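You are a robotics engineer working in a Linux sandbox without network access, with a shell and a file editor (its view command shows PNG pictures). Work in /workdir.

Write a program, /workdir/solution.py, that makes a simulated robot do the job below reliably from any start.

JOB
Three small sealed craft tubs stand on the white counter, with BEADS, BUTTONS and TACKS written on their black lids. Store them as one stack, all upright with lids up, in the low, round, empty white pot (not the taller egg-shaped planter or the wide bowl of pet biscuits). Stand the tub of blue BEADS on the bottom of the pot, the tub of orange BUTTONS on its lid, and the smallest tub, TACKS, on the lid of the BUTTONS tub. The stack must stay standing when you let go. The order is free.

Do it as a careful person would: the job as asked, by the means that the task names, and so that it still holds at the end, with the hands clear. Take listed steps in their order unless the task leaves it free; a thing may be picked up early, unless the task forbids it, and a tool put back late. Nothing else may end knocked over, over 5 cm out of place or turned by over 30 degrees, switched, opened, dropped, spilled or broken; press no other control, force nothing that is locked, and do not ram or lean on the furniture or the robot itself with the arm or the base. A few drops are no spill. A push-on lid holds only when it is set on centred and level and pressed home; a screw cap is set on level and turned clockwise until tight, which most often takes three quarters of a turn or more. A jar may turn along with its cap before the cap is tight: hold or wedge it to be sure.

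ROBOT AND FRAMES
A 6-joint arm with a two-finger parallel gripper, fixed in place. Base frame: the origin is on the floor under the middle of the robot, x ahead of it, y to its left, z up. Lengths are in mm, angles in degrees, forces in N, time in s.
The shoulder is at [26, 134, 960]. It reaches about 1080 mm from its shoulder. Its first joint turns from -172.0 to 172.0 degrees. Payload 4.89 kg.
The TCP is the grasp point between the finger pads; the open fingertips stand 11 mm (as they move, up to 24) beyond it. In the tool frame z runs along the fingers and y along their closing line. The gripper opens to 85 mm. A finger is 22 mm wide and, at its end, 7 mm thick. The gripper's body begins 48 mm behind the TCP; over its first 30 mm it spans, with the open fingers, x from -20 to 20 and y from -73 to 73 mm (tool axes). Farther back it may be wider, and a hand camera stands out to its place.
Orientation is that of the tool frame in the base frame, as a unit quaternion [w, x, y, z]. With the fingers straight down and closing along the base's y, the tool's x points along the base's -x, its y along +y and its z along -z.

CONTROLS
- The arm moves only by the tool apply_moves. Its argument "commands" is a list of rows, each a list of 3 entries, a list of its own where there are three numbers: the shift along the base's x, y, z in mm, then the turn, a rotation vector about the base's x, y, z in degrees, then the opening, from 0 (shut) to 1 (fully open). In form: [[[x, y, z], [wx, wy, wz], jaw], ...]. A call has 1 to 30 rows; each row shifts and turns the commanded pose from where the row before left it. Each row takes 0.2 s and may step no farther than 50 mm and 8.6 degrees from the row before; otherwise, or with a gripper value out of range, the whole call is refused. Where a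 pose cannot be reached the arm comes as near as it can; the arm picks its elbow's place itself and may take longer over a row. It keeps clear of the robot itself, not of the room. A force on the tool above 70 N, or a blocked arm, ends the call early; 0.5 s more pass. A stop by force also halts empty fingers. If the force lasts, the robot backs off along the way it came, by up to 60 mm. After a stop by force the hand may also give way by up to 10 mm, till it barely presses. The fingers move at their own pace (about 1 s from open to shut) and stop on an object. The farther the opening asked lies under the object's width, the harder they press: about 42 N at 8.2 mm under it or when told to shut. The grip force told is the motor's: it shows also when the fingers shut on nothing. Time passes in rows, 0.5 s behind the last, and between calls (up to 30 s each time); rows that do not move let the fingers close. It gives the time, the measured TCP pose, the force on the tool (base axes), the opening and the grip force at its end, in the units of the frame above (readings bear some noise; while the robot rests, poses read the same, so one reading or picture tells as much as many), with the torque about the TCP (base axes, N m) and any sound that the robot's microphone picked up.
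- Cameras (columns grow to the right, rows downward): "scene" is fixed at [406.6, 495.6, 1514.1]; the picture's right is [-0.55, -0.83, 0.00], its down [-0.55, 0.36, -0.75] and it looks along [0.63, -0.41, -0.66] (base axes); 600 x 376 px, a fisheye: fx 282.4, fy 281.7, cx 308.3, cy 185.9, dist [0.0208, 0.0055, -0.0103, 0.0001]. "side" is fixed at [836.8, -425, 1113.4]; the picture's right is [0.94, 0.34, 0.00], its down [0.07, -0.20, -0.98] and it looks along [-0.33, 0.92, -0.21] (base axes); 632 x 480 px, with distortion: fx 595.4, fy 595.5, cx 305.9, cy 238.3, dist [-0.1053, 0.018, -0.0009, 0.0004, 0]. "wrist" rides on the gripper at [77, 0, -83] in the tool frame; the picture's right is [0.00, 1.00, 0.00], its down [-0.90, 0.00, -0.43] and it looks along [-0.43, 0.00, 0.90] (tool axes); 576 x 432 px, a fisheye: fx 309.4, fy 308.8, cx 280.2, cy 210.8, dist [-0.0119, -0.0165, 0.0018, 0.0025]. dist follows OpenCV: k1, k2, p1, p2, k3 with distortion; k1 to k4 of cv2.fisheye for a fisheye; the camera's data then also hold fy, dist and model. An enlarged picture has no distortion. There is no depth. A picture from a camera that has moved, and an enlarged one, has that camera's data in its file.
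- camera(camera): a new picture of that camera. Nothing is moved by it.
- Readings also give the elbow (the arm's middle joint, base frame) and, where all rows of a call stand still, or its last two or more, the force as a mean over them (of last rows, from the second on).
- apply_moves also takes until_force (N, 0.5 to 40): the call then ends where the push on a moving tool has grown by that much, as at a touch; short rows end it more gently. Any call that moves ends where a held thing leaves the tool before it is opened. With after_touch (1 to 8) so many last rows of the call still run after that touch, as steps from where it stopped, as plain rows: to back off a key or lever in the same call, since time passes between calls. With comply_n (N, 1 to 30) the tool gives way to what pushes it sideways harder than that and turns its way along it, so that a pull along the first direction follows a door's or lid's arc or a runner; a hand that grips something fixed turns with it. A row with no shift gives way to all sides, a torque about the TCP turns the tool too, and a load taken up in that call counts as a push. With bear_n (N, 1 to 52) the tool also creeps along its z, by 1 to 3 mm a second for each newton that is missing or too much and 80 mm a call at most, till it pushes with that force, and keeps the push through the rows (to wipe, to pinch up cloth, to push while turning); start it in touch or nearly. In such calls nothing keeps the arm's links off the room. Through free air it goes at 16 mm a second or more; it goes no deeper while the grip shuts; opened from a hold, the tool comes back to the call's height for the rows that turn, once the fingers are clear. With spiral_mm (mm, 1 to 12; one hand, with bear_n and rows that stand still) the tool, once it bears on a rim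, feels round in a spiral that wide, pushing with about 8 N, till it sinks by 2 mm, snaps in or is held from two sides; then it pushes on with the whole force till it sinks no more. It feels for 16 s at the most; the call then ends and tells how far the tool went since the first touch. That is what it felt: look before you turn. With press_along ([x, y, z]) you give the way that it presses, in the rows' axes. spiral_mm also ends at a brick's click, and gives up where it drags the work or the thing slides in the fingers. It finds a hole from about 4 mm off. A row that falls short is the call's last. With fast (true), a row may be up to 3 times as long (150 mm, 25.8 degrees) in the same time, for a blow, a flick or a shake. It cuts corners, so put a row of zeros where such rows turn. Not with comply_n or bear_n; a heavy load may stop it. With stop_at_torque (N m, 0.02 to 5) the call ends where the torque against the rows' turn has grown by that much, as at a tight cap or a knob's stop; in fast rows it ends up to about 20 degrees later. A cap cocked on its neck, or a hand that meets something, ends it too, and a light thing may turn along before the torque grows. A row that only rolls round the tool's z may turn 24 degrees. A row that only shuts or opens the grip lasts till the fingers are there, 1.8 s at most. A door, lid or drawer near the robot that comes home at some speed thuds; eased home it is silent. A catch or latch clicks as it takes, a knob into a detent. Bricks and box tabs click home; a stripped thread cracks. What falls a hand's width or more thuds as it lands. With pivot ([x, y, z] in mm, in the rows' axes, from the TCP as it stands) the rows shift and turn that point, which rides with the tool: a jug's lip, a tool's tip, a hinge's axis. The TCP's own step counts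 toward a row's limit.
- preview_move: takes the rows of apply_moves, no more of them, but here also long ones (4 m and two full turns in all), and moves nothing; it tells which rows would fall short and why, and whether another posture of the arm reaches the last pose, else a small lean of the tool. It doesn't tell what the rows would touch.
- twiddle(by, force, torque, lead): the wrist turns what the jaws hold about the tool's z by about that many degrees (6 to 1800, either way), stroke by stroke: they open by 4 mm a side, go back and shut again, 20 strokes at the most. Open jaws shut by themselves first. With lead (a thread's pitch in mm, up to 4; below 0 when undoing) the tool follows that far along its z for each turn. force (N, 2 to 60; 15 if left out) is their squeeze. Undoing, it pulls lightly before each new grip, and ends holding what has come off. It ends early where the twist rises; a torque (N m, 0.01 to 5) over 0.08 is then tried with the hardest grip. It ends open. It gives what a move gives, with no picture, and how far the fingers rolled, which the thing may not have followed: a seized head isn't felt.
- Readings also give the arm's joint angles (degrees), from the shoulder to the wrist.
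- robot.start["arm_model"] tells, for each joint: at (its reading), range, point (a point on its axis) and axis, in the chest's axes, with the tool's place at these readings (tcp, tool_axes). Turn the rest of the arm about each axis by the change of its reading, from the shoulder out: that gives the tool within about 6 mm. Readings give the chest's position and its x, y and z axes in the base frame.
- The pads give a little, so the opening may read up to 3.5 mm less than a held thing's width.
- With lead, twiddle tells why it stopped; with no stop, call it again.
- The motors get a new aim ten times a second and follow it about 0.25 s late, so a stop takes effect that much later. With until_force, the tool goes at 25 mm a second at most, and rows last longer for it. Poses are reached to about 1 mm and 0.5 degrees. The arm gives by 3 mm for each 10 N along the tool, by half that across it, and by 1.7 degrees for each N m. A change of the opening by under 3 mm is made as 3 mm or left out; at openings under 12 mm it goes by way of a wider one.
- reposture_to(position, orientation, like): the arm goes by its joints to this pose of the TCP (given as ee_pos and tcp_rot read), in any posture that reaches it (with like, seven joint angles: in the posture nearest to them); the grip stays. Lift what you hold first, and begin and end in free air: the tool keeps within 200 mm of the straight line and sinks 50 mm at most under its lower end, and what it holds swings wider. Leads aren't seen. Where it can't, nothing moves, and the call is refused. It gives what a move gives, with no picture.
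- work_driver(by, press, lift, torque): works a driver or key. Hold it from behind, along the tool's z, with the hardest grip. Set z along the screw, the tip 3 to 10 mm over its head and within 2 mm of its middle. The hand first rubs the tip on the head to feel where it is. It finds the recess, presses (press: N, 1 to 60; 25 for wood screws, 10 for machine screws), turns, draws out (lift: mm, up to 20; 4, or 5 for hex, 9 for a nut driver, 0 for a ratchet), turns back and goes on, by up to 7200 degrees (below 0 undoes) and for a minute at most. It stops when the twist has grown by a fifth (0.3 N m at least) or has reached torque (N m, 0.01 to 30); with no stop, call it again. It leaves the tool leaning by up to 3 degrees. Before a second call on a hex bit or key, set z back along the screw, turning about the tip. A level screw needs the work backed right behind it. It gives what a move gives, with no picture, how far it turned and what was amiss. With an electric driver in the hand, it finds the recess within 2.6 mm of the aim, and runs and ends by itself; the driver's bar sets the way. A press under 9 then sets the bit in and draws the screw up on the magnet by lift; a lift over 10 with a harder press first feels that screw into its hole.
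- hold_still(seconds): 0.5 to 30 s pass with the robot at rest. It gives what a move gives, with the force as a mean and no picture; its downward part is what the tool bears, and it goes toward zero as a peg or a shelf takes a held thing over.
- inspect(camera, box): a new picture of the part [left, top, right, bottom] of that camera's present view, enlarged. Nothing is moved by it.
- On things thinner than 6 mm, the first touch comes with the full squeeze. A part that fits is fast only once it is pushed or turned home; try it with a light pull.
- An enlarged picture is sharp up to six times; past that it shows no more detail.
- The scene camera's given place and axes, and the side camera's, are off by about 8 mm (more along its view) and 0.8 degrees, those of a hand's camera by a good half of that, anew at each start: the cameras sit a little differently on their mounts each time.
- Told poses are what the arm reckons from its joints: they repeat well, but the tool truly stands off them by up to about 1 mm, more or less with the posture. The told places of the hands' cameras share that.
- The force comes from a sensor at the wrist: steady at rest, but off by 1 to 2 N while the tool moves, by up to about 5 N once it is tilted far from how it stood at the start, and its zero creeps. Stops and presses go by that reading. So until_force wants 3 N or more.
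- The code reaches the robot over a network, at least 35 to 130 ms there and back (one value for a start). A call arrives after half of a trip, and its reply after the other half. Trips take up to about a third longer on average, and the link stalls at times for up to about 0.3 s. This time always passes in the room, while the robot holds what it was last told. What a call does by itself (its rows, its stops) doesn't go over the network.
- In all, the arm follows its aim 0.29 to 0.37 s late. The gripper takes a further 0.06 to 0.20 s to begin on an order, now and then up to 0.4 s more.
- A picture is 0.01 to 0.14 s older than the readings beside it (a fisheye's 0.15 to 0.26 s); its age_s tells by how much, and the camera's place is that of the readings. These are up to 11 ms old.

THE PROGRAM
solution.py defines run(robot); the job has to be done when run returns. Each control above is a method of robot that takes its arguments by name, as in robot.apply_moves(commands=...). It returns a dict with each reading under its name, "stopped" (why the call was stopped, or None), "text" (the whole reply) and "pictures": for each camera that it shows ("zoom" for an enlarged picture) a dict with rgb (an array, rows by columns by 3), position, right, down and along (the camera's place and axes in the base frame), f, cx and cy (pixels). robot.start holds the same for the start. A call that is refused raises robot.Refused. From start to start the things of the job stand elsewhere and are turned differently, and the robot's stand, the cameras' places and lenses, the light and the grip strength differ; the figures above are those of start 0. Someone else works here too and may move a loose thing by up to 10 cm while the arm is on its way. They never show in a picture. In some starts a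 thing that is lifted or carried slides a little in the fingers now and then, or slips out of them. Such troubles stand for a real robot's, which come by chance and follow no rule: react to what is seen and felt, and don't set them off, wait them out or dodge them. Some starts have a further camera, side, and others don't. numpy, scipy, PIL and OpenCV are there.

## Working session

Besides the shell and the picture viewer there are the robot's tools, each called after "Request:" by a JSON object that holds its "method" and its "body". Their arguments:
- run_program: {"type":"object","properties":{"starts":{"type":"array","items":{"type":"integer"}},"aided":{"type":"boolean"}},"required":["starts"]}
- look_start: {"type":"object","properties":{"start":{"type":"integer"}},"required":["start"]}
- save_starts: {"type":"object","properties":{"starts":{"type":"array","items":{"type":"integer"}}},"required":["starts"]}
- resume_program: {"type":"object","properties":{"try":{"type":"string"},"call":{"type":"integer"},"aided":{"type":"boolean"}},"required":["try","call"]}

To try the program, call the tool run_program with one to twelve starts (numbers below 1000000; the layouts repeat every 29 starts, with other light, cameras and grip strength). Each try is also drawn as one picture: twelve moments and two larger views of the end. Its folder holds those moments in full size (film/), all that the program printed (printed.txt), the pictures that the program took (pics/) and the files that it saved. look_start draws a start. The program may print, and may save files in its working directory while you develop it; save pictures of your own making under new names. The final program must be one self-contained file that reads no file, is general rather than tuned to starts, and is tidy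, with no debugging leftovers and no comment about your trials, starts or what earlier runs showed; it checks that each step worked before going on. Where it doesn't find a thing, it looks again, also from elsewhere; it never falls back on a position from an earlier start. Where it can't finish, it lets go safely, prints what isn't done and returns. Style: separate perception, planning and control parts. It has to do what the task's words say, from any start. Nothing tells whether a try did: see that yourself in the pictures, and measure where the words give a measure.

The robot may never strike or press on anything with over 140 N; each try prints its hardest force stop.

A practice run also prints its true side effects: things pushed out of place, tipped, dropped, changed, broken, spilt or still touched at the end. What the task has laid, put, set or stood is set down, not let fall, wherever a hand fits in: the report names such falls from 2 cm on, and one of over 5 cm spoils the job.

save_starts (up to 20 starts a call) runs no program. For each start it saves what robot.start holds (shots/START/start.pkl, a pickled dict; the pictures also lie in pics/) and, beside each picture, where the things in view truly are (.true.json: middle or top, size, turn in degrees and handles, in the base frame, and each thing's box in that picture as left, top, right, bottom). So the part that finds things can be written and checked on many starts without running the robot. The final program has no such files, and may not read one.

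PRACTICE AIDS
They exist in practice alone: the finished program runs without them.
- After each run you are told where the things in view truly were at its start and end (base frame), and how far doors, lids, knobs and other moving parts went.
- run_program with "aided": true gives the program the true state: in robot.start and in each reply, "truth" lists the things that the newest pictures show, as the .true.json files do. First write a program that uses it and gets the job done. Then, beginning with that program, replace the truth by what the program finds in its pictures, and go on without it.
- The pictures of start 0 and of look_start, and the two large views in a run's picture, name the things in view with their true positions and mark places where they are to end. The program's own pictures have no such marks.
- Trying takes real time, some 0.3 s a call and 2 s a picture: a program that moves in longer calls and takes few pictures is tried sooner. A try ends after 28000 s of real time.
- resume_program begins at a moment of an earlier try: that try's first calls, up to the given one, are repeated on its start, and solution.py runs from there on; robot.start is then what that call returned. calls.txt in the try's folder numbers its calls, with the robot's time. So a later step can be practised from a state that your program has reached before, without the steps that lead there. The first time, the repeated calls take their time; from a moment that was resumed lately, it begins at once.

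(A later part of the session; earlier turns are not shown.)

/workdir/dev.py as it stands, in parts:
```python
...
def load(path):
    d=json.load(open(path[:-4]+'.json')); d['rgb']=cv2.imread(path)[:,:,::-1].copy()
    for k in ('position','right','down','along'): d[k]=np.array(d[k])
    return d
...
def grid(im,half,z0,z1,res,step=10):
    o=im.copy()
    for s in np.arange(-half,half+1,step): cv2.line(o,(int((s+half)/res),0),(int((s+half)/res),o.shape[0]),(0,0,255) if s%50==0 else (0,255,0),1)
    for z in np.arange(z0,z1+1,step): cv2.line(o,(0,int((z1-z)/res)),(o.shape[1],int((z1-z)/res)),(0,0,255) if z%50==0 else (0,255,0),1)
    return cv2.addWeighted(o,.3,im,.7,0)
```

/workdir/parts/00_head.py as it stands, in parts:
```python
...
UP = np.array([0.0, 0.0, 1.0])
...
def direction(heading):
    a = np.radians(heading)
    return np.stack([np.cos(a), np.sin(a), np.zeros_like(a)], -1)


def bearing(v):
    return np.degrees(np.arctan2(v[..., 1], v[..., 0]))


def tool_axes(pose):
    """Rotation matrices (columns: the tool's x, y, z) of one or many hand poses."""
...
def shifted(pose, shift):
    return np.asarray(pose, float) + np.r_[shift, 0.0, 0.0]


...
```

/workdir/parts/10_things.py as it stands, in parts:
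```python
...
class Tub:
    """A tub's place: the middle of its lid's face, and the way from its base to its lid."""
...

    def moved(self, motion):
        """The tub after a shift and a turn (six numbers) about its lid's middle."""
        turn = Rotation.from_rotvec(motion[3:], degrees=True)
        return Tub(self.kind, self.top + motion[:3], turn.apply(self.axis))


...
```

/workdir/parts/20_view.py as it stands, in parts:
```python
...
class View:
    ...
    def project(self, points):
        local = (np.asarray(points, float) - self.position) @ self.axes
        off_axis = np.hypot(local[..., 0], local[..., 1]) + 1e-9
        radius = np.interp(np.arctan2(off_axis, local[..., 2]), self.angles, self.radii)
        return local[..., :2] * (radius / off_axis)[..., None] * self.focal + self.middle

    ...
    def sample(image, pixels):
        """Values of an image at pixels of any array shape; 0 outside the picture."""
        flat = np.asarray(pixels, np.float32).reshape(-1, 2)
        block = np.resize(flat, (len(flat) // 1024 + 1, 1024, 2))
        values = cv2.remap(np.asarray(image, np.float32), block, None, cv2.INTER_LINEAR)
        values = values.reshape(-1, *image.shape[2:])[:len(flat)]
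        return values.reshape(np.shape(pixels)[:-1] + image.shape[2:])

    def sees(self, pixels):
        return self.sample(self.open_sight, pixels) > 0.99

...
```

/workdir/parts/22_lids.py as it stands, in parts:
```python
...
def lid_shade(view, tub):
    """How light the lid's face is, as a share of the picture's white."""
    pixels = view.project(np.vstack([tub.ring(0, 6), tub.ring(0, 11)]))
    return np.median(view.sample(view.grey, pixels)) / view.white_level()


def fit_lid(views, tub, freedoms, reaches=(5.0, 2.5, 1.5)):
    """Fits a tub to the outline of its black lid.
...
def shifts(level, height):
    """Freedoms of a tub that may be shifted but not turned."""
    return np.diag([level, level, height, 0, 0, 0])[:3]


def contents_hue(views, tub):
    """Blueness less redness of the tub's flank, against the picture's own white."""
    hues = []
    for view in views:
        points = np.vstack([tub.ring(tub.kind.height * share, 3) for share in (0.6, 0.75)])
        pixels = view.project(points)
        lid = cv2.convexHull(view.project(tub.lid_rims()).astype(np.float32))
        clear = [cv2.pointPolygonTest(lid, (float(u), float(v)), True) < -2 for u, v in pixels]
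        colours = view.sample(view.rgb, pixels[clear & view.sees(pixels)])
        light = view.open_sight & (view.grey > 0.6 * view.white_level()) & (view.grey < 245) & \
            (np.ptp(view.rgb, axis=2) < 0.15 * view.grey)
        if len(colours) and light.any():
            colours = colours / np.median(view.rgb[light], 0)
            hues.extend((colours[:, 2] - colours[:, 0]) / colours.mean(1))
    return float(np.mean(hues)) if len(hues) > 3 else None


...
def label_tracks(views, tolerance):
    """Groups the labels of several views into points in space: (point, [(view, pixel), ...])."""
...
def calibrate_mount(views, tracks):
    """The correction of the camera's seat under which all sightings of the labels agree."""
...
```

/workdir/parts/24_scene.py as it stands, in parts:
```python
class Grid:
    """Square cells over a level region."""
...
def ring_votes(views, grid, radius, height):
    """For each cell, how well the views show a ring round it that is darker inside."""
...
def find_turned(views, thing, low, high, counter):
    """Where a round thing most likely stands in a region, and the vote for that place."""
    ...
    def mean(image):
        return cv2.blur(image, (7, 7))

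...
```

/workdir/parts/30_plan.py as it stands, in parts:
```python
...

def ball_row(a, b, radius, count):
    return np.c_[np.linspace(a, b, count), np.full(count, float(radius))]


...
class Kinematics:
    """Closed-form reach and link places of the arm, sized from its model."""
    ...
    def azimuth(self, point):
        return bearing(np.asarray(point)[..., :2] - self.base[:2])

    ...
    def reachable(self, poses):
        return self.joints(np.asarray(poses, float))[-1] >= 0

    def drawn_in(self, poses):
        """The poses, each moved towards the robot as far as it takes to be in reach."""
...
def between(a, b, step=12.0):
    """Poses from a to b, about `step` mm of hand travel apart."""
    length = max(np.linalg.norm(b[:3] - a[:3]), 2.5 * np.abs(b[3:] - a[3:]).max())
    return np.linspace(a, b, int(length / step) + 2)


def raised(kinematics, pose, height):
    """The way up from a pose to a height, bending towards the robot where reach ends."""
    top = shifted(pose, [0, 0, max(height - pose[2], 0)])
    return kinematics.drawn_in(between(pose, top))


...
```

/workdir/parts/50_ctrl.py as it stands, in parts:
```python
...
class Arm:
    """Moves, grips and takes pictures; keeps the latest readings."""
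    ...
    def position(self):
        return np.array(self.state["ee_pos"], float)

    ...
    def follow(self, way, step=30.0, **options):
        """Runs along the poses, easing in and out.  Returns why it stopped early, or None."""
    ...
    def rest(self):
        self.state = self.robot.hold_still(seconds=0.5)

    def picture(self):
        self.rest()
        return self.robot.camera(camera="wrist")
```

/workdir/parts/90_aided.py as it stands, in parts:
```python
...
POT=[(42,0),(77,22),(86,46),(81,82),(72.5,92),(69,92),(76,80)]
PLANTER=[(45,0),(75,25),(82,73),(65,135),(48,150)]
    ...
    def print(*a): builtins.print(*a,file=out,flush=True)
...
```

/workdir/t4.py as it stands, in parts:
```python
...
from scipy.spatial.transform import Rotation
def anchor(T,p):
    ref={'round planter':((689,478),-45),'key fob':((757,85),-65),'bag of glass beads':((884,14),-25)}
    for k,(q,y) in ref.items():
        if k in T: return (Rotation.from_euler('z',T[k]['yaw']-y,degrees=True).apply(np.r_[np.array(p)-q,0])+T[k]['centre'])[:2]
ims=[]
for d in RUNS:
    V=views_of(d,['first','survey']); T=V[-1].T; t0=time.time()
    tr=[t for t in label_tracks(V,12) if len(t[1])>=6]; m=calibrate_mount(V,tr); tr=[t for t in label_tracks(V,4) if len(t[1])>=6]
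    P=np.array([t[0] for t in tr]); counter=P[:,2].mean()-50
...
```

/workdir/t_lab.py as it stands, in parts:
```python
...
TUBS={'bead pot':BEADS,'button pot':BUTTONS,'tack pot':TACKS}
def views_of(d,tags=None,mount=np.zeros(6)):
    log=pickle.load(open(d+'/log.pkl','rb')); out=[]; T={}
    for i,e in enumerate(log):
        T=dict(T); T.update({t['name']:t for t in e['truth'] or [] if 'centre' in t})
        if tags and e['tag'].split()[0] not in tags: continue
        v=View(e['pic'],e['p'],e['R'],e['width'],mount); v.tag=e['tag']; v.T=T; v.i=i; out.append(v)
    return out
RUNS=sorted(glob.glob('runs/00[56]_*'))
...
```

View /workdir/pics/m.png

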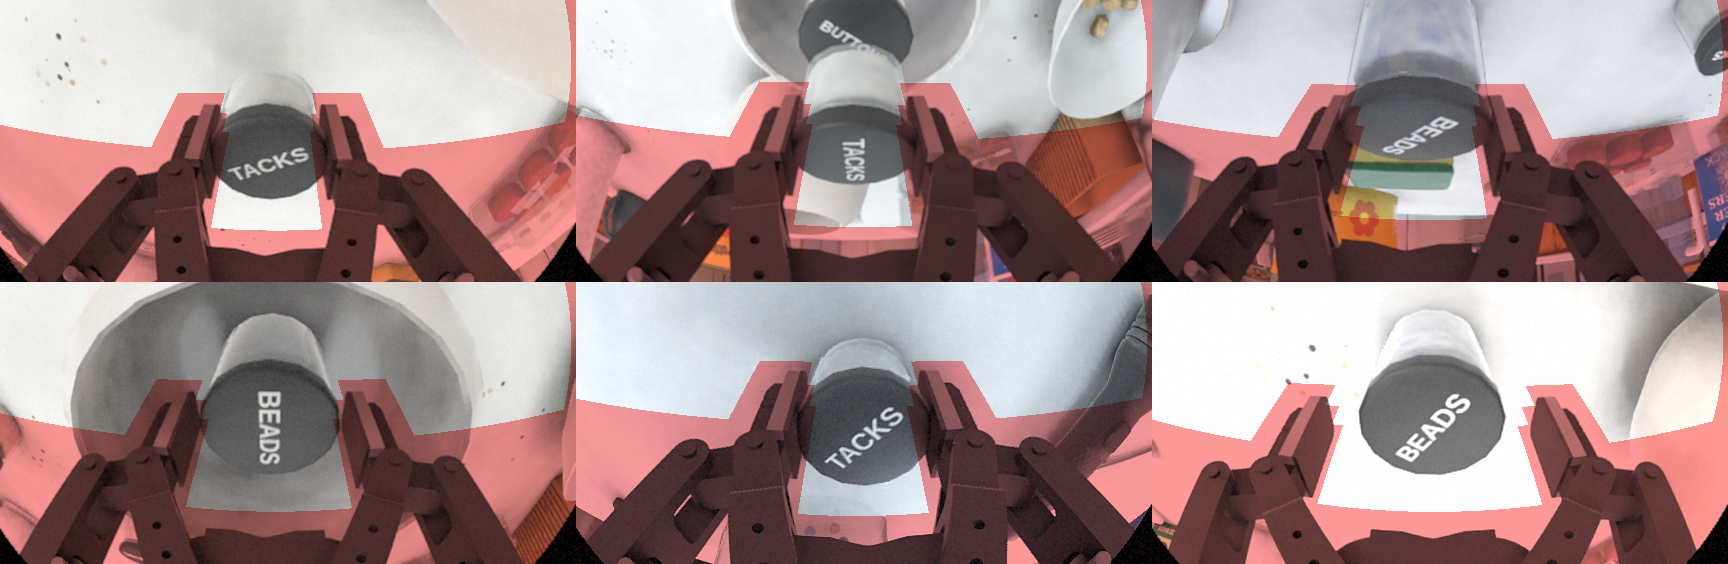

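```bash
cd /workdir && python - <<'EOF'
s=open('parts/22_lids.py').read()
s=s.replace('''def contents_hue(''','''def fit_held(view, tub):
    """Where a tub sits between the fingers, which it may have slid down."""
    across, closing, _ = view.tool.T
    freedoms = [np.r_[3 * across, 0, 0, 0], np.r_[2 * closing, 0, 0, 0], np.r_[4 * UP, 0, 0, 0],
                np.r_[0, 0, 0, 1.5 * closing]]
    fits = [fit_lid([view], tub.shifted(-slide * UP), freedoms, (3.0, 2.0, 1.5))
            for slide in (0, 4, 8, 12)]
    best = max(support for _, support in fits)
    return next(fit for fit in fits if fit[1] >= best - 0.1)


def contents_hue(''')
open('parts/22_lids.py','w').write(s)
s=open('parts/10_things.py').read()
s=s.replace('''    def moved(self''','''    def shifted(self, shift):
        return Tub(self.kind, self.top + shift, self.axis)

    def moved(self''')
open('parts/10_things.py','w').write(s)
EOF
cat > t7.py <<'EOF'
from t_lab import *
import collections
M=pickle.load(open('mounts.pkl','rb')); R=collections.defaultdict(list); rng=np.random.default_rng(0)
for d in RUNS:
    for v in views_of(d,['gripped','lifted','aim','above'],mount=M[d]):
        for n,k in TUBS.items():
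            if n in v.tag and v.opening>30:
                t=Tub(k,np.array(v.T[n]['centre'])+[0,0,k.height/2])
                f,s=fit_held(v,t.shifted(np.r_[rng.normal(0,1,2),rng.uniform(-1,9)]))
                R[n].append(np.r_[v.tool.T@(f.top-t.top),np.degrees(np.arccos(f.axis[2])),s])
                if np.abs(f.top-t.top).max()>2.5 or s<.7: print(d,v.i,v.tag,R[n][-1],v.T[n]['tilt'])
for k,x in R.items(): x=np.array(x); print(k,len(x),'mean',x.mean(0),'sd',x.std(0),'max',np.abs(x).max(0),'minsupport',np.round(np.sort(x[:,4])[:4],2).tolist())
EOF
python t7.py
```

```text
runs/005_start2 17 aim bead pot [-5.1  0.6 -0.3 12.3  1. ] 12
runs/005_start2 18 above bead pot [-5.5  0.2  0.8 12.7  1. ] 12
runs/006_start11 43 aim tack pot [-0.1  0.3 -0.9  0.8  0.6] 0
runs/006_start11 44 above tack pot [ 0.   0.6 -0.5  0.3  0.7] 0
runs/006_start18 15 gripped bead pot [ 0.1  0.3 -0.4  0.4  0.6] 0
runs/006_start18 16 lifted bead pot [ 0.7  0.2 -0.9  0.8  0.6] 0
runs/006_start18 29 lifted bead pot [-3.6 -0.4  0.6  2.5  0.9] 0
runs/006_start18 48 gripped tack pot [-4.3 -1.8  1.4  3.3  0.9] 0
runs/006_start18 49 lifted tack pot [-4.2 -1.7  1.7  2.8  0.9] 0
runs/006_start21 32 gripped tack pot [1.  0.5 0.1 0.4 0.6] 0
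runs/006_start21 33 lifted tack pot [-1.7  0.7  0.7  4.3  0.7] 0
runs/006_start22 16 lifted bead pot [-0.8 -0.2 -0.3  0.   0.6] 0
runs/006_start22 17 aim bead pot [-0.4  0.3  0.1  0.   0.7] 0
runs/006_start22 18 above bead pot [ 0.3  0.4 -0.3  0.1  0.7] 0
bead pot 65 mean [-0.4  0.2 -0.4  0.9  0.9] sd [1.2 0.6 0.5 2.2 0.1] max [ 5.5  1.4  1.4 12.7  1. ] minsupport [0.56, 0.6, 0.61, 0.65]
button pot 49 mean [-0.3  0.  -0.2  0.3  0.9] sd [0.6 0.7 0.6 0.3 0. ] max [1.5 2.1 1.3 1.6 1. ] minsupport [0.81, 0.88, 0.88, 0.88]
tack pot 49 mean [-0.5 -0.2 -0.1  0.5  1. ] sd [1.1 0.6 0.7 0.8 0.1] max [4.3 1.8 2.  4.3 1. ] minsupport [0.61, 0.64, 0.66, 0.69]
```

```bash
cd /workdir
cat > parts/32_views.py <<'EOF'

def arc_poses(kinematics, radius, azimuths):
    """High poses on an arc round the robot, with the camera looking outwards."""
    spots = kinematics.base + radius * direction(azimuths) + SURVEY_HEIGHT * UP
    return np.c_[spots, azimuths, np.full(len(spots), 12.0)]


def viewpoint(kinematics, focus, height, turn, tilt):
    """A pose at `height` from which the camera has `focus` in the clear, short of the fingers."""
    heading = kinematics.azimuth(focus) + turn
    pose = np.r_[focus[:2], height, heading, tilt]
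    camera = pose[:3] + tool_axes(pose) @ CAMERA_SEAT
    sight = (camera[2] - focus[2]) * np.tan(np.radians(CAMERA_SLANT + tilt - 8))
    pose[:2] += (focus - camera - sight * direction(heading))[:2]
    return kinematics.drawn_in(pose)


def orbit_poses(kinematics, focus):
    """High poses round a point, turned and tilted enough to show how the camera is seated."""
    return np.array([viewpoint(kinematics, focus, kinematics.base[2] + SURVEY_HEIGHT, turn, tilt)
                     for turn, tilt in ((85, 22), (85, -12), (30, -22), (-10, -2), (-45, -22),
                                        (-85, -8), (-85, 22))])
EOF
python - <<'EOF'
s=open('parts/30_plan.py').read()
s=s.replace('''def ball_row(''','''SURVEY_HEIGHT = 240.0                           # above the arm's base
CAMERA_SEAT = np.array([77.0, 0.0, -83.0])      # in the tool frame
CAMERA_SLANT = 25.5                             # from the fingers' line


def ball_row(''',1)
open('parts/30_plan.py','w').write(s)
s=open('parts/50_ctrl.py').read()
s=s.replace('''return self.robot.camera(camera="wrist")''','''return self.robot.camera(camera="wrist")["pictures"]["wrist"]''')
open('parts/50_ctrl.py','w').write(s)
EOF
mkdir -p old && mv parts/90_aided.py old/
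cat > old/91_survey.py <<'EOF'
import pickle
def run(robot):
    arm=Arm(robot); K=arm.kinematics; log=[]; T={}
    def look(tag):
        arm.rest(); r=robot.camera(camera='wrist')
        T.update({t['name']:t for t in r['truth'] if 'centre' in t})
        log.append(dict(tag=tag,pic=r['pictures']['wrist'],p=arm.position,R=arm.axes,width=arm.opening,truth=r['truth'],clock=arm.state['clock']))
    arm.follow(raised(K,arm.pose,K.base[2]+SURVEY_HEIGHT))
    az=np.linspace(40,-40,5)
    if K.azimuth(arm.position)<0: az=az[::-1]
    for p in arc_poses(K,540,az):
        s=arm.follow([p],step=45); look('first')
        if s: print(s)
    F=np.mean([T[n]['centre'] for n in ['bead pot','button pot','tack pot','glazed pot'] if n in T],0)
    P=orbit_poses(K,F)
    if az[0]>0: P=P[::-1]
    for p in P:
        s=arm.follow(K.drawn_in(between(arm.pose,p)),step=45); look('survey')
        if s or np.abs(arm.pose-p).max()>3: print(s,arm.pose,p)
    print(arm.state['clock'])
    pickle.dump(log,open('log.pkl','wb'))
EOF
cat parts/00_head.py parts/30_plan.py parts/32_views.py parts/50_ctrl.py old/91_survey.py > solution.py
python - <<'EOF'
from t_lab import *
s=pickle.load(open('shots/0/start.pkl','rb')); K=Kinematics(s); print(K.base)
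for F in ([800,200,800],[650,300,800],[850,-300,800]):
    P=orbit_poses(K,np.array(F,float)); print(P, K.reachable(P))
EOF
```

```text
[ 60.1   0.2 960.1]
[[ 790.5  -58.3 1200.1  100.1   22. ]
 [ 793.2  208.6 1200.1  100.1  -12. ]
 [ 695.8  205.  1200.1   45.1  -22. ]
 [ 739.6  194.6 1200.1    5.1   -2. ]
 [ 723.4  131.2 1200.1  -29.9  -22. ]
 [ 789.7  215.5 1200.1  -69.9   -8. ]
 [ 670.7  424.7 1200.1  -69.9   22. ]] [ True  True  True  True  True  True  True]
[[ 749.8   52.3 1200.1  111.9   22. ]
 [ 646.2  309.4 1200.1  111.9  -12. ]
 [ 637.7  334.7 1200.1   56.9  -22. ]
 [ 592.   282.3 1200.1   16.9   -2. ]
 [ 684.4  257.9 1200.1  -18.1  -22. ]
 [ 640.6  315.1 1200.1  -58.1   -8. ]
 [ 508.8  526.6 1200.1  -58.1   22. ]] [ True  True  True  True  True  True  True]
[[ 634.2 -460.5 1200.1   64.2   22. ]
 [ 776.  -262.1 1200.1   64.2  -12. ]
 [ 694.3 -209.6 1200.1    9.2  -22. ]
 [ 768.5 -258.2 1200.1  -30.8   -2. ]
 [ 676.  -279.3 1200.1  -65.8  -22. ]
 [ 777.  -255.1 1200.1 -105.8   -8. ]
 [ 806.7  -37.3 1200.1 -105.8   22. ]] [ True  True  True  True  True  True  True]
```

Request:
{"method": "run_program", "body": {"starts": [0,2,4,7,8,10,11,13,18,21,22,26], "aided": true}}

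```text
start 0: the program ran to its end; ended at 44 s after 37 calls; force stops 0; side effects: none; picture: runs/007_start0/film.png
truly, at the start (base frame, mm): bead pot middle [801.0, 503.0, 800.0], turned -114.0 degrees; glazed pot top [456.0, 436.0, 775.0], turned -145.0 degrees; button pot middle [626.0, 360.0, 795.0], turned 142.0 degrees; tack pot middle [747.0, 232.0, 790.0], turned 172.0 degrees; glazed pot middle [456.0, 436.0, 816.0], turned -145.0 degrees; key fob middle [686.0, 156.0, 776.0], turned -65.0 degrees; yellow basket middle [453.0, 269.0, 657.0], turned -57.0 degrees; litter bin lid middle [455.0, 279.0, 615.0], turned to -0.0 degrees (shut 0.0, open 80.0)
truly, at the end (base frame, mm): bead pot middle [801.0, 503.0, 800.0], turned -114.0 degrees; glazed pot top [456.0, 436.0, 775.0], turned -145.0 degrees; button pot middle [626.0, 360.0, 795.0], turned 142.0 degrees; tack pot middle [747.0, 232.0, 790.0], turned 172.0 degrees; bag of glass beads middle [813.0, 85.0, 820.0], turned -25.0 degrees; paper towel roll middle [1018.0, 297.0, 918.0], turned -45.0 degrees; key fob middle [686.0, 156.0, 776.0], turned -65.0 degrees; paper towel stand middle [1018.0, 297.0, 950.0], turned -5.0 degrees
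truly, parts that move: litter bin lid turns from 0 (shut) to 80 (open) degrees: -0 at the start, -0 to -0 on the way, -0 at the end; cookie box lid turns from 0 (shut) to 110 (open) degrees: -0 at the start, -0 to -0 on the way, -0 at the end; cookie box lid turns from 0 (shut) to 110 (open) degrees: -0 at the start, -0 to -0 on the way, -0 at the end
44.1

start 2: the program ran to its end; ended at 46 s after 37 calls; force stops 0; side effects: none; picture: runs/007_start2/film.png
truly, at the start (base frame, mm): bead pot middle [767.0, 329.0, 800.0], turned -160.0 degrees; glazed pot top [519.0, 361.0, 775.0], turned -60.0 degrees; button pot middle [677.0, 214.0, 795.0], turned 14.0 degrees; tack pot middle [993.0, 105.0, 790.0], turned -27.0 degrees; key fob middle [757.0, 85.0, 776.0], turned -65.0 degrees; bag of glass beads middle [884.0, 14.0, 820.0], turned -25.0 degrees
truly, at the end (base frame, mm): bead pot middle [767.0, 329.0, 800.0], turned -160.0 degrees; glazed pot top [519.0, 361.0, 775.0], turned -60.0 degrees; button pot middle [677.0, 214.0, 795.0], turned 14.0 degrees; tack pot middle [993.0, 105.0, 790.0], turned -27.0 degrees; round planter middle [689.0, 477.0, 845.0], turned -45.0 degrees; cookie box lid middle [647.0, 752.0, 877.0], turned to -0.0 degrees (shut 0.0, open 110.0); glazed pot middle [519.0, 361.0, 816.0], turned -60.0 degrees; cookie middle [642.0, 724.0, 839.0], turned 55.0 degrees; cookie middle [703.0, 715.0, 839.0], turned 155.0 degrees; cookie middle [582.0, 734.0, 839.0], turned -45.0 degrees; cookie box middle [647.0, 753.0, 849.0], turned -9.0 degrees
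truly, parts that move: cookie box lid turns from 0 (shut) to 110 (open) degrees: -0 at the start, -0 to -0 on the way, -0 at the end
45.5

start 4: the program ran to its end; ended at 45 s after 37 calls; force stops 0; side effects: none; picture: runs/007_start4/film.png
truly, at the start (base frame, mm): bead pot middle [654.0, 395.0, 800.0], turned 23.0 degrees; glazed pot top [513.0, 470.0, 775.0], turned -45.0 degrees; button pot middle [692.0, 220.0, 795.0], turned -50.0 degrees; tack pot middle [943.0, 445.0, 790.0], turned 110.0 degrees; glazed pot middle [513.0, 470.0, 816.0], turned -45.0 degrees; round planter middle [689.0, 548.0, 845.0], turned -45.0 degrees; pet biscuit middle [372.0, 661.0, 780.0], turned -45.0 degrees; speckled bowl middle [346.0, 686.0, 809.0], turned -45.0 degrees; pet biscuit middle [321.0, 661.0, 780.0], turned -135.0 degrees; pet biscuit middle [346.0, 686.0, 780.0], turned -45.0 degrees; yellow basket middle [523.0, 269.0, 657.0], turned -57.0 degrees; pet biscuit middle [372.0, 711.0, 780.0], turned 45.0 degrees; pet biscuit middle [321.0, 711.0, 780.0], turned 135.0 degrees
truly, at the end (base frame, mm): bead pot middle [654.0, 395.0, 800.0], turned 23.0 degrees; glazed pot top [513.0, 470.0, 775.0], turned -45.0 degrees; button pot middle [692.0, 220.0, 795.0], turned -50.0 degrees; tack pot middle [943.0, 445.0, 790.0], turned 110.0 degrees; bag of glass beads middle [884.0, 85.0, 820.0], turned -25.0 degrees; key fob middle [757.0, 156.0, 776.0], turned -65.0 degrees; paper towel roll middle [1089.0, 297.0, 918.0], turned -45.0 degrees
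truly, parts that move: cookie box lid turns from 0 (shut) to 110 (open) degrees: -0 at the start, -0 to -0 on the way, -0 at the end
45.3

start 7: the program ran to its end; ended at 48 s after 37 calls; force stops 0; side effects: none; picture: runs/007_start7/film.png
truly, at the start (base frame, mm): bead pot middle [733.0, 449.0, 800.0], turned 12.0 degrees; glazed pot top [448.0, 441.0, 775.0], turned 46.0 degrees; button pot middle [658.0, 256.0, 795.0], turned 71.0 degrees; tack pot middle [860.0, 382.0, 790.0], turned -16.0 degrees; glazed pot middle [448.0, 441.0, 816.0], turned 46.0 degrees; round planter middle [619.0, 548.0, 845.0], turned -45.0 degrees; yellow basket middle [453.0, 269.0, 657.0], turned -57.0 degrees; pet biscuit middle [301.0, 661.0, 780.0], turned -45.0 degrees; key fob middle [686.0, 156.0, 776.0], turned -65.0 degrees
truly, at the end (base frame, mm): bead pot middle [733.0, 449.0, 800.0], turned 12.0 degrees; button pot middle [658.0, 256.0, 795.0], turned 71.0 degrees; tack pot middle [860.0, 382.0, 790.0], turned -16.0 degrees; bag of glass beads middle [813.0, 85.0, 820.0], turned -25.0 degrees; paper towel roll middle [1018.0, 297.0, 918.0], turned -45.0 degrees; key fob middle [686.0, 156.0, 776.0], turned -65.0 degrees; paper towel stand middle [1018.0, 297.0, 950.0], turned -5.0 degrees
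truly, parts that move: cookie box lid turns from 0 (shut) to 110 (open) degrees: -0 at the start, -0 to -0 on the way, -0 at the end; cookie box lid turns from 0 (shut) to 110 (open) degrees: -0 at the start, -0 to -0 on the way, -0 at the end
48.3

start 8: the program ran to its end; ended at 47 s after 37 calls; force stops 0; side effects: none; picture: runs/007_start8/film.png
truly, at the start (base frame, mm): bead pot middle [510.0, -415.0, 800.0], turned -128.0 degrees; button pot middle [540.0, -268.0, 795.0], turned -126.0 degrees; tack pot middle [698.0, -566.0, 790.0], turned -36.0 degrees; key fob middle [368.0, -403.0, 776.0], turned -155.0 degrees; bag of glass beads middle [297.0, -530.0, 820.0], turned -115.0 degrees; round planter middle [760.0, -336.0, 845.0], turned -135.0 degrees; glazed pot middle [682.0, -159.0, 816.0], turned -135.0 degrees; paper towel roll middle [509.0, -735.0, 918.0], turned -135.0 degrees
truly, at the end (base frame, mm): bead pot middle [510.0, -415.0, 800.0], turned -128.0 degrees; glazed pot top [682.0, -159.0, 775.0], turned -135.0 degrees; button pot middle [540.0, -268.0, 795.0], turned -126.0 degrees; tack pot middle [698.0, -566.0, 790.0], turned -36.0 degrees; glazed pot middle [682.0, -159.0, 816.0], turned -135.0 degrees; round planter middle [760.0, -336.0, 845.0], turned -135.0 degrees; speckled bowl middle [898.0, 7.0, 809.0], turned -135.0 degrees
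46.8

start 10: the program ran to its end; ended at 46 s after 37 calls; force stops 0; side effects: none; picture: runs/007_start10/film.png
truly, at the start (base frame, mm): bead pot middle [949.0, 444.0, 800.0], turned -126.0 degrees; glazed pot top [548.0, 435.0, 775.0], turned -45.0 degrees; button pot middle [687.0, 363.0, 795.0], turned -92.0 degrees; tack pot middle [1032.0, 98.0, 790.0], turned -100.0 degrees; glazed pot middle [548.0, 435.0, 816.0], turned -45.0 degrees; speckled bowl middle [382.0, 651.0, 809.0], turned -45.0 degrees; pet biscuit middle [407.0, 625.0, 780.0], turned -45.0 degrees; pet biscuit middle [356.0, 625.0, 780.0], turned -135.0 degrees
truly, at the end (base frame, mm): bead pot middle [949.0, 444.0, 800.0], turned -126.0 degrees; glazed pot top [548.0, 435.0, 775.0], turned -45.0 degrees; button pot middle [687.0, 363.0, 795.0], turned -92.0 degrees; tack pot middle [1032.0, 98.0, 790.0], turned -100.0 degrees; bag of glass beads middle [919.0, 49.0, 820.0], turned -25.0 degrees; key fob middle [792.0, 120.0, 776.0], turned -65.0 degrees
truly, parts that move: cookie box lid turns from 0 (shut) to 110 (open) degrees: -0 at the start, -0 to -0 on the way, -0 at the end
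45.4

start 11: the program ran to its end; ended at 42 s after 37 calls; force stops 0; side effects: none; picture: runs/007_start11/film.png
truly, at the start (base frame, mm): bead pot middle [861.0, 416.0, 800.0], turned 168.0 degrees; glazed pot top [619.0, 357.0, 775.0], turned 137.0 degrees; button pot middle [725.0, 190.0, 795.0], turned 154.0 degrees; tack pot middle [1032.0, 83.0, 790.0], turned -123.0 degrees; key fob middle [792.0, 120.0, 776.0], turned -65.0 degrees; bag of glass beads middle [919.0, 49.0, 820.0], turned -25.0 degrees
truly, at the end (base frame, mm): bead pot middle [861.0, 416.0, 800.0], turned 168.0 degrees; glazed pot top [619.0, 357.0, 775.0], turned 137.0 degrees; button pot middle [725.0, 190.0, 795.0], turned 154.0 degrees; tack pot middle [1032.0, 83.0, 790.0], turned -123.0 degrees; round planter middle [725.0, 513.0, 845.0], turned -45.0 degrees; glazed pot middle [619.0, 357.0, 816.0], turned 137.0 degrees
41.7

start 13: the program ran to its end; ended at 46 s after 37 calls; force stops 0; side effects: none; picture: runs/007_start13/film.png
truly, at the start (base frame, mm): bead pot middle [737.0, 360.0, 800.0], turned -18.0 degrees; glazed pot top [512.0, 470.0, 775.0], turned -45.0 degrees; button pot middle [684.0, 285.0, 795.0], turned -21.0 degrees; tack pot middle [830.0, 460.0, 790.0], turned -134.0 degrees
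truly, at the end (base frame, mm): bead pot middle [737.0, 360.0, 800.0], turned -18.0 degrees; glazed pot top [512.0, 470.0, 775.0], turned -45.0 degrees; button pot middle [684.0, 285.0, 795.0], turned -21.0 degrees; tack pot middle [830.0, 460.0, 790.0], turned -134.0 degrees; round planter middle [689.0, 548.0, 845.0], turned -45.0 degrees; glazed pot middle [512.0, 470.0, 816.0], turned -45.0 degrees; cookie box lid middle [646.0, 823.0, 877.0], turned to -0.0 degrees (shut 0.0, open 110.0); cookie middle [582.0, 805.0, 839.0], turned -45.0 degrees; cookie middle [642.0, 795.0, 839.0], turned 55.0 degrees; speckled bowl middle [346.0, 686.0, 809.0], turned -45.0 degrees; pet biscuit middle [372.0, 661.0, 780.0], turned -45.0 degrees
truly, parts that move: cookie box lid turns from 0 (shut) to 110 (open) degrees: -0 at the start, -0 to -0 on the way, -0 at the end
45.4

start 18: the program ran to its end; ended at 47 s after 37 calls; force stops 0; side effects: none; picture: runs/007_start18/film.png
truly, at the start (base frame, mm): bead pot middle [811.0, -295.0, 800.0], turned -74.0 degrees; button pot middle [588.0, 74.0, 795.0], turned 135.0 degrees; tack pot middle [786.0, -133.0, 790.0], turned -113.0 degrees; paper towel roll middle [580.0, -382.0, 918.0], turned -135.0 degrees; paper towel stand middle [580.0, -382.0, 950.0], turned -95.0 degrees; bag of glass beads middle [368.0, -177.0, 820.0], turned -115.0 degrees; torch middle [322.0, -357.0, 792.0], turned -73.0 degrees; key fob middle [438.0, -49.0, 776.0], turned -155.0 degrees
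truly, at the end (base frame, mm): bead pot middle [811.0, -295.0, 800.0], turned -74.0 degrees; glazed pot top [753.0, 195.0, 775.0], turned -135.0 degrees; button pot middle [588.0, 74.0, 795.0], turned 135.0 degrees; tack pot middle [786.0, -133.0, 790.0], turned -113.0 degrees; glazed pot middle [753.0, 195.0, 816.0], turned -135.0 degrees; round planter middle [831.0, 18.0, 845.0], turned -135.0 degrees
46.8

start 21: the program ran to its end; ended at 46 s after 37 calls; force stops 0; side effects: none; picture: runs/007_start21/film.png
truly, at the start (base frame, mm): bead pot middle [926.0, 366.0, 800.0], turned 102.0 degrees; glazed pot top [513.0, 470.0, 775.0], turned -45.0 degrees; button pot middle [799.0, 222.0, 795.0], turned -26.0 degrees; tack pot middle [985.0, 144.0, 790.0], turned 6.0 degrees; key fob middle [757.0, 156.0, 776.0], turned -65.0 degrees; glazed pot middle [513.0, 470.0, 816.0], turned -45.0 degrees
truly, at the end (base frame, mm): bead pot middle [926.0, 366.0, 800.0], turned 102.0 degrees; glazed pot top [513.0, 470.0, 775.0], turned -45.0 degrees; button pot middle [799.0, 222.0, 795.0], turned -26.0 degrees; tack pot middle [985.0, 144.0, 790.0], turned 6.0 degrees; bag of glass beads middle [884.0, 85.0, 820.0], turned -25.0 degrees; key fob middle [757.0, 156.0, 776.0], turned -65.0 degrees
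45.7

start 22: the program ran to its end; ended at 45 s after 37 calls; force stops 0; side effects: none; picture: runs/007_start22/film.png
truly, at the start (base frame, mm): bead pot middle [856.0, -235.0, 800.0], turned 94.0 degrees; button pot middle [605.0, -116.0, 795.0], turned -18.0 degrees; tack pot middle [739.0, 74.0, 790.0], turned -45.0 degrees; paper towel roll middle [651.0, -311.0, 918.0], turned -135.0 degrees; torch middle [392.0, -286.0, 792.0], turned -73.0 degrees; paper towel stand middle [651.0, -311.0, 950.0], turned -95.0 degrees; power bank middle [361.0, -452.0, 778.0], turned -133.0 degrees; plant stake middle [262.0, -361.0, 772.0], turned -132.0 degrees; bag of glass beads middle [438.0, -106.0, 820.0], turned -115.0 degrees; trash bag box middle [492.0, -633.0, 842.0], turned -139.0 degrees; pack of folded trash bags middle [492.0, -633.0, 828.0], turned -139.0 degrees
truly, at the end (base frame, mm): bead pot middle [856.0, -235.0, 800.0], turned 94.0 degrees; glazed pot top [824.0, 265.0, 775.0], turned -135.0 degrees; button pot middle [605.0, -116.0, 795.0], turned -18.0 degrees; tack pot middle [739.0, 74.0, 790.0], turned -45.0 degrees; round planter middle [902.0, 89.0, 845.0], turned -135.0 degrees; glazed pot middle [824.0, 265.0, 816.0], turned -135.0 degrees
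44.9

start 26: the program ran to its end; ended at 45 s after 37 calls; force stops 0; side effects: none; picture: runs/007_start26/film.png
truly, at the start (base frame, mm): bead pot middle [847.0, 520.0, 800.0], turned 52.0 degrees; glazed pot top [477.0, 435.0, 775.0], turned -45.0 degrees; button pot middle [704.0, 307.0, 795.0], turned 104.0 degrees; tack pot middle [831.0, 296.0, 790.0], turned 71.0 degrees; glazed pot middle [477.0, 435.0, 816.0], turned -45.0 degrees; speckled bowl middle [311.0, 651.0, 809.0], turned -45.0 degrees; pet biscuit middle [286.0, 625.0, 780.0], turned -135.0 degrees; pet biscuit middle [336.0, 625.0, 780.0], turned -45.0 degrees; pet biscuit middle [311.0, 651.0, 780.0], turned -45.0 degrees; pet biscuit middle [286.0, 676.0, 780.0], turned 135.0 degrees; pet biscuit middle [337.0, 676.0, 780.0], turned 45.0 degrees
truly, at the end (base frame, mm): bead pot middle [847.0, 520.0, 800.0], turned 52.0 degrees; glazed pot top [477.0, 435.0, 775.0], turned -45.0 degrees; button pot middle [704.0, 307.0, 795.0], turned 104.0 degrees; tack pot middle [831.0, 296.0, 790.0], turned 71.0 degrees; bag of glass beads middle [848.0, 49.0, 820.0], turned -25.0 degrees; paper towel roll middle [1054.0, 262.0, 918.0], turned -45.0 degrees; key fob middle [721.0, 120.0, 776.0], turned -65.0 degrees
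truly, parts that move: cookie box lid turns from 0 (shut) to 110 (open) degrees: -0 at the start, -0 to -0 on the way, -0 at the end; cookie box lid turns from 0 (shut) to 110 (open) degrees: -0 at the start, -0 to -0 on the way, -0 at the end
45.2
```

```bash
cd /workdir && cat > t9.py <<'EOF'
from t_lab import *
for d in sorted(glob.glob('runs/007_*')):
    t0=time.time(); V=views_of(d); T=V[-1].T
    tr1=label_tracks(V[:5],9)
    tr=label_tracks(V,12); t1=time.time()
    m=calibrate_mount(V,tr); tr=label_tracks(V,4); m=calibrate_mount(V,tr);tr=label_tracks(V,4)
    print(d,'stage1',len(tr1),'mount',m[:3],np.round(m[3:],2).tolist(),'time',round(t1-t0,1),round(time.time()-t1,1))
    for p,s in tr:
        vs=[v for v,_ in s]; out=[]
        for k in(BEADS,TACKS):
            f,su=fit_lid(vs,Tub(k,p),shifts(2,3)); out.append((su,f))
        su,f=max(out,key=lambda x:x[0])
        tru=[(n,np.array(T[n]['centre'])+[0,0,k.height/2]) for n,k in TUBS.items() if np.linalg.norm(np.array(T[n]['centre'])[:2]-p[:2])<15]
        sh=np.median([lid_shade(v,f) for v in vs])
        if tru:
            f.kind=TUBS[tru[0][0]]
            print('  ',tru[0][0][:3],len(s),'lab',p-tru[0][1],'fit',f.top-tru[0][1],'sup %.2f %.2f'%(out[0][0],out[1][0]),'shade %.2f hue %.2f'%(sh,contents_hue(vs,f)))
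        elif su>.35: print('   FALSE',len(s),p,'sup %.2f %.2f shade %.2f'%(out[0][0],out[1][0],sh))
EOF
python t9.py
```

```text
runs/007_start0 stage1 3 mount [2.1 1.  0.2] [-0.66, 0.22, 0.7] time 1.0 0.8
   tac 11 lab [-0.3 -0.1 -0.3] fit [ 0.2  0.1 -1.3] sup 0.26 0.98 shade 0.24 hue -0.03
   but 10 lab [ 0.4 -0.4 -0.4] fit [ 0.  0. -2.] sup 1.00 0.26 shade 0.23 hue -0.16
   bea 9 lab [0.4 0.6 0.6] fit [ 0.4  0.2 -1.6] sup 0.91 0.32 shade 0.24 hue 0.04
   FALSE 4 [556.6 754.9 820.6] sup 0.34 0.38 shade 0.47
runs/007_start10 stage1 2 mount [-3.2 -3.5 -1.6] [0.49, -0.14, -0.05] time 1.0 0.9
   but 10 lab [-1.  -1.4 -1. ] fit [-1.1 -1.2 -2.2] sup 1.00 0.32 shade 0.22 hue -0.13
   tac 7 lab [-1.3 -2.2  0.3] fit [-0.9 -1.5 -1.3] sup 0.35 0.98 shade 0.23 hue 0.04
   bea 7 lab [-0.5 -0.6 -0.7] fit [-0.6 -0.9 -2.8] sup 0.91 0.30 shade 0.23 hue 0.07
   FALSE 5 [662.7 715.4 822.6] sup 0.41 0.28 shade 0.41
runs/007_start11 stage1 1 mount [ 0.5  0.5 -4.9] [0.03, 0.12, -0.11] time 0.9 0.8
   but 11 lab [-0.3 -0.7 -0.3] fit [-0.7 -0.4 -1.5] sup 1.00 0.36 shade 0.32 hue -0.15
   bea 9 lab [-1.   0.3 -0.9] fit [-1.7 -0.  -1.6] sup 0.98 0.37 shade 0.30 hue 0.05
   tac 7 lab [-2.2 -0.5 -0.1] fit [-2.1  0.1 -1.1] sup 0.33 0.97 shade 0.26 hue 0.01
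runs/007_start13 stage1 3 mount [ 0.6  0.  -4.6] [-0.38, -0.27, -0.61] time 0.9 1.0
   but 10 lab [ 1.1 -0.8 -0.6] fit [ 1.1 -0.7 -1.6] sup 0.99 0.27 shade 0.22 hue -0.13
   bea 10 lab [-0.4 -0.6 -0.6] fit [ 0.2 -0.9 -1.7] sup 0.98 0.33 shade 0.23 hue 0.05
   tac 9 lab [ 0.1 -1.1 -0.3] fit [ 0.2 -0.4 -1.3] sup 0.28 0.92 shade 0.23 hue -0.04
   FALSE 4 [627.7 754.4 819.9] sup 0.37 0.45 shade 0.41
runs/007_start18 stage1 4 mount [ 7.4  2.4 -3.4] [-0.07, -0.16, 0.18] time 0.9 1.0
   bea 11 lab [ 2.6  0.8 -1.8] fit [ 2.7  0.1 -2.4] sup 0.92 0.35 shade 0.24 hue 0.08
   but 11 lab [ 2.6 -0.1 -1.6] fit [ 2.6  0.1 -2.5] sup 1.00 0.21 shade 0.23 hue -0.09
   tac 10 lab [ 2.4 -1.  -1.4] fit [ 2.1 -0.3 -1.8] sup 0.28 0.99 shade 0.24 hue 0.01
runs/007_start2 stage1 3 mount [ 4.3  4.6 -3.9] [0.25, -0.17, -0.15] time 0.9 1.0
   but 11 lab [-0.6  0.7 -0.3] fit [-0.3  0.6 -1.1] sup 0.99 0.22 shade 0.25 hue -0.06
   bea 10 lab [ 1.1 -0.  -0.1] fit [ 0.3 -0.3 -0.8] sup 0.97 0.34 shade 0.25 hue 0.10
   tac 9 lab [-1.6  0.2  1.4] fit [-1.4 -0.3  0.2] sup 0.34 0.94 shade 0.22 hue 0.07
   FALSE 4 [629.6 678.6 827.2] sup 0.44 0.43 shade 0.44
runs/007_start21 stage1 3 mount [-2.   5.8  6.1] [0.01, -0.04, -0.01] time 0.9 1.0
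   but 11 lab [ 1.1  0.7 -0.6] fit [ 1.3  0.4 -1.4] sup 0.99 0.21 shade 0.23 hue -0.07
   tac 11 lab [0.8 0.1 0.2] fit [ 1.4 -0.1 -0.9] sup 0.33 0.97 shade 0.21 hue 0.09
   bea 9 lab [ 2.1 -0.1 -0.3] fit [ 1.6  0.6 -0.7] sup 0.97 0.39 shade 0.23 hue 0.13
runs/007_start22 stage1 3 mount [0.  3.3 6.7] [-0.69, 0.03, -0.24] time 0.9 0.8
   tac 11 lab [-0.3  0.7 -0.9] fit [-0.6  0.4 -1.5] sup 0.26 0.99 shade 0.24 hue 0.02
   but 10 lab [-0.6  0.2 -1. ] fit [-0.3 -0.  -1.9] sup 1.00 0.33 shade 0.24 hue -0.10
   bea 10 lab [-0.6 -0.5 -0.2] fit [-0.5 -0.  -1.7] sup 0.94 0.33 shade 0.24 hue 0.06
runs/007_start26 stage1 2 mount [-2.9  0.5 -0.9] [-0.15, 0.22, -0.59] time 0.9 0.8
   tac 11 lab [-1.4  1.7 -0.1] fit [-1.   1.7 -1.2] sup 0.29 0.98 shade 0.27 hue -0.01
   but 10 lab [-0.5  1.  -0.6] fit [-0.6  1.4 -1.4] sup 0.99 0.29 shade 0.28 hue -0.12
   bea 8 lab [-1.2  1.2  0.2] fit [-0.8  2.  -1. ] sup 0.94 0.38 shade 0.26 hue 0.06
runs/007_start4 stage1 3 mount [ 1.8 -1.9  5.4] [0.22, 0.23, -0.44] time 0.9 1.0
   but 11 lab [ 1.4  0.4 -0.9] fit [ 1.2  0.2 -1.6] sup 0.97 0.31 shade 0.25 hue -0.11
   bea 10 lab [ 0.3  0.1 -0.6] fit [ 1.1  0.5 -1.6] sup 0.99 0.28 shade 0.25 hue 0.07
   tac 8 lab [ 1.   0.  -1.2] fit [ 1.   0.1 -1.9] sup 0.35 0.95 shade 0.25 hue -0.00
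   FALSE 4 [628.4 758.4 819.2] sup 0.49 0.44 shade 0.47
runs/007_start7 stage1 3 mount [-3.9  1.1  6.8] [-0.36, -0.24, -0.65] time 0.8 0.9
   but 10 lab [-1.  -1.4  0. ] fit [-0.8 -1.  -0.9] sup 0.98 0.28 shade 0.23 hue -0.11
   bea 10 lab [-0.7 -1.3 -0. ] fit [ 0.1 -1.2 -1. ] sup 0.96 0.35 shade 0.23 hue 0.04
   tac 9 lab [-0.3 -1.4  1.1] fit [-0.3 -1.5 -0.6] sup 0.30 0.97 shade 0.22 hue 0.01
   FALSE 5 [557.3 754.5 820.1] sup 0.40 0.35 shade 0.40
runs/007_start8 stage1 2 mount [-0.2 -4.1 -4.6] [0.24, 0.2, 0.51] time 1.0 1.0
   but 10 lab [ 0.6  0.  -0.2] fit [ 0.4  0.1 -1. ] sup 0.99 0.24 shade 0.23 hue -0.10
   bea 9 lab [1.  0.7 0.8] fit [ 0.7  0.1 -1. ] sup 0.98 0.32 shade 0.24 hue 0.05
   tac 8 lab [ 0.6 -0.2  0.2] fit [ 0.6 -0.4 -0.8] sup 0.30 0.96 shade 0.25 hue 0.01
   FALSE 3 [ 967.  -274.2  821.5] sup 0.36 0.47 shade 0.43
```

```bash
cd /workdir
cat >> t_lab.py <<'EOF'
def survey_of(d):
    try: M=pickle.load(open('mounts7.pkl','rb'))
    except Exception: M={}
    if d not in M:
        V=views_of(d,['first','survey']); calibrate_mount(V,label_tracks(V,12)); M[d]=calibrate_mount(V,label_tracks(V,4)); pickle.dump(M,open('mounts7.pkl','wb'))
    return views_of(d,['first','survey'],M[d])
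R7=sorted(glob.glob('runs/007_*'))
EOF
cat > t10.py <<'EOF'
from t_lab import *
def silhouette_votes(views,grid,radius,low,high):
    """How well the views show the two flanks of an upright cylinder at each cell."""
    turns,slopes=np.arange(-180,180,0.2),np.arange(-88,-10,0.25)
    votes,weights=0,0
    for view in views:
        rays=direction(turns)[None]*np.cos(np.radians(slopes))[:,None,None]+np.sin(np.radians(slopes))[:,None,None]*UP
        px=view.project(view.position+rays); laid=view.sample(cv2.GaussianBlur(view.grey,(0,0),.8),px); seen=cv2.erode(view.sees(px).astype(np.uint8),np.ones((5,15),np.uint8))
        gy,gx=np.gradient(laid); gy/=0.25; gx/=0.2*np.cos(np.radians(slopes))[:,None]
        edge=(gx*gx-gy*gy)/(gx*gx+gy*gy+C*C)*seen
        E,S=np.cumsum(edge,0),np.cumsum(seen,0).astype(float)
        out=grid.xy-view.position[:2]; dist=np.maximum(np.linalg.norm(out,axis=2),radius+1); t=np.sqrt(dist**2-radius**2)
        a,b=[np.clip(np.searchsorted(slopes,np.degrees(np.arctan2(z-view.position[2],t))),0,len(slopes)-1) for z in(low,high)]
        for side in(-1,1):
            c=((bearing(out)+side*np.degrees(np.arcsin(radius/dist))+180)/0.2+.5).astype(int)%len(turns)
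            votes=votes+(E[b,c]-E[a,c])/np.maximum(b-a,20); weights=weights+(S[b,c]-S[a,c])/np.maximum(b-a,20)
    return votes/np.maximum(weights,6)
C=float(sys.argv[1])
for d in R7:
    V=survey_of(d); T=V[-1].T; t0=time.time()
    P=np.array([T[n]['centre'] for n in list(TUBS)+['glazed pot']]); lo,hi=P.min(0)-350,P.max(0)+350
    s=''
    for n,th in(('glazed pot',POT),('round planter',PLANTER)):
        p,v=find_turned(V,th,lo,hi,770); s+=f" {n[-4:]} {(p-T[n]['centre'])[:2]} {v:.2f}"
    g=Grid(lo,hi,3.0); vs=silhouette_votes(V,g,62,785,1050); vb=ring_votes(V,g,20,1058)
    def best(v):
        i=np.unravel_index(v.argmax(),v.shape); far=np.linalg.norm(g.xy-g.xy[i],axis=2)>60
        return f"{g.xy[i]-T['paper towel roll']['centre'][:2]} {v[i]:.2f}/{v[far].max():.2f}"
    print(d[9:],s,'| sil',best(vs),'hub',best(vb),round(time.time()-t0,1))
EOF
python t10.py 6
```

```text
start0   pot [ 1. -1.] 0.71 nter [ 0.5 -0.5] 0.85 | sil [0. 2.] 0.70/0.34 hub [ 0. -1.] 0.62/0.41 2.6Traceback (most recent call last):
  File "/workdir/t10.py", line 29, in <module>
    print(d[9:],s,'| sil',best(vs),'hub',best(vb),round(time.time()-t0,1))
                          ~~~~^^^^
  File "/workdir/t10.py", line 28, in best
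    return f"{g.xy[i]-T['paper towel roll']['centre'][:2]} {v[i]:.2f}/{v[far].max():.2f}"
                      ~^^^^^^^^^^^^^^^^^^^^
KeyError: 'paper towel roll'
```

```bash
cd /workdir && python - <<'EOF'
s=open('t_lab.py').read()
s+='''
def anchor(T,p):
    ref={'round planter':((689,478),-45),'key fob':((757,85),-65),'bag of glass beads':((884,14),-25)}
    for k,(q,y) in ref.items():
        if k in T:
            R=Rotation.from_euler('z',T[k]['yaw']-y,degrees=True)
            return np.r_[(R.apply(np.r_[np.array(p)-q,0])+T[k]['centre'])[:2],770]
'''
open('t_lab.py','w').write(s)
s=open('t10.py').read()
s=s.replace("T['paper towel roll']['centre'][:2]","anchor(T,(1089,226))[:2]")
open('t10.py','w').write(s)
EOF
python t10.py 6
```

```text
start0   pot [ 1. -1.] 0.71 nter [ 0.5 -0.5] 0.85 | sil [-1.  3.] 0.70/0.34 hub [-1.  0.] 0.62/0.41 2.5
start10   pot [-1. -2.] 0.67 nter [-1.5 -3.5] 0.82 | sil [0. 0.] 0.74/0.42 hub [-6. -3.] 0.39/0.36 2.7
start11   pot [-1. -1.] 0.65 nter [-0.5 -2.5] 0.82 | sil [-4.  0.] 0.58/0.38 hub [-4.  0.] 0.43/0.37 2.6
start13   pot [ 3. -2.] 0.68 nter [ 0.5 -1.5] 0.83 | sil [0. 2.] 0.74/0.34 hub [-162. -205.] 0.33/0.31 2.4
start18   pot [ 2. -1.] 0.68 nter [0.5 0.5] 0.85 | sil [ 4. -2.] 0.70/0.40 hub [1. 1.] 0.81/0.33 2.3
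start2   pot [ 1. -1.] 0.70 nter [ 1.5 -0.5] 0.85 | sil [-2.  1.] 0.72/0.34 hub [-188.  175.] 0.43/0.39 2.4
start21   pot [ 1. -1.] 0.74 nter [ 1.5 -0.5] 0.84 | sil [1. 2.] 0.76/0.36 hub [-2.  2.] 0.39/0.35 2.7
start22   pot [-2.  1.] 0.63 nter [-1.5 -0.5] 0.83 | sil [ 1. -1.] 0.75/0.43 hub [ 1. -1.] 0.85/0.41 2.6
start26   pot [1. 0.] 0.71 nter [0.5 0.5] 0.87 | sil [0. 3.] 0.67/0.36 hub [ 24. -69.] 0.32/0.32 2.5
start4   pot [ 1. -1.] 0.65 nter [ 1.5 -0.5] 0.81 | sil [4. 3.] 0.76/0.32 hub [-734.  360.] 0.36/0.33 2.5
start7   pot [ 1. -2.] 0.72 nter [ 0.5 -2.5] 0.85 | sil [0. 0.] 0.72/0.32 hub [0. 0.] 0.82/0.40 2.4
start8   pot [1. 0.] 0.66 nter [-0.5 -0.5] 0.86 | sil [3. 0.] 0.75/0.39 hub [-0.  3.] 0.44/0.31 2.4
```

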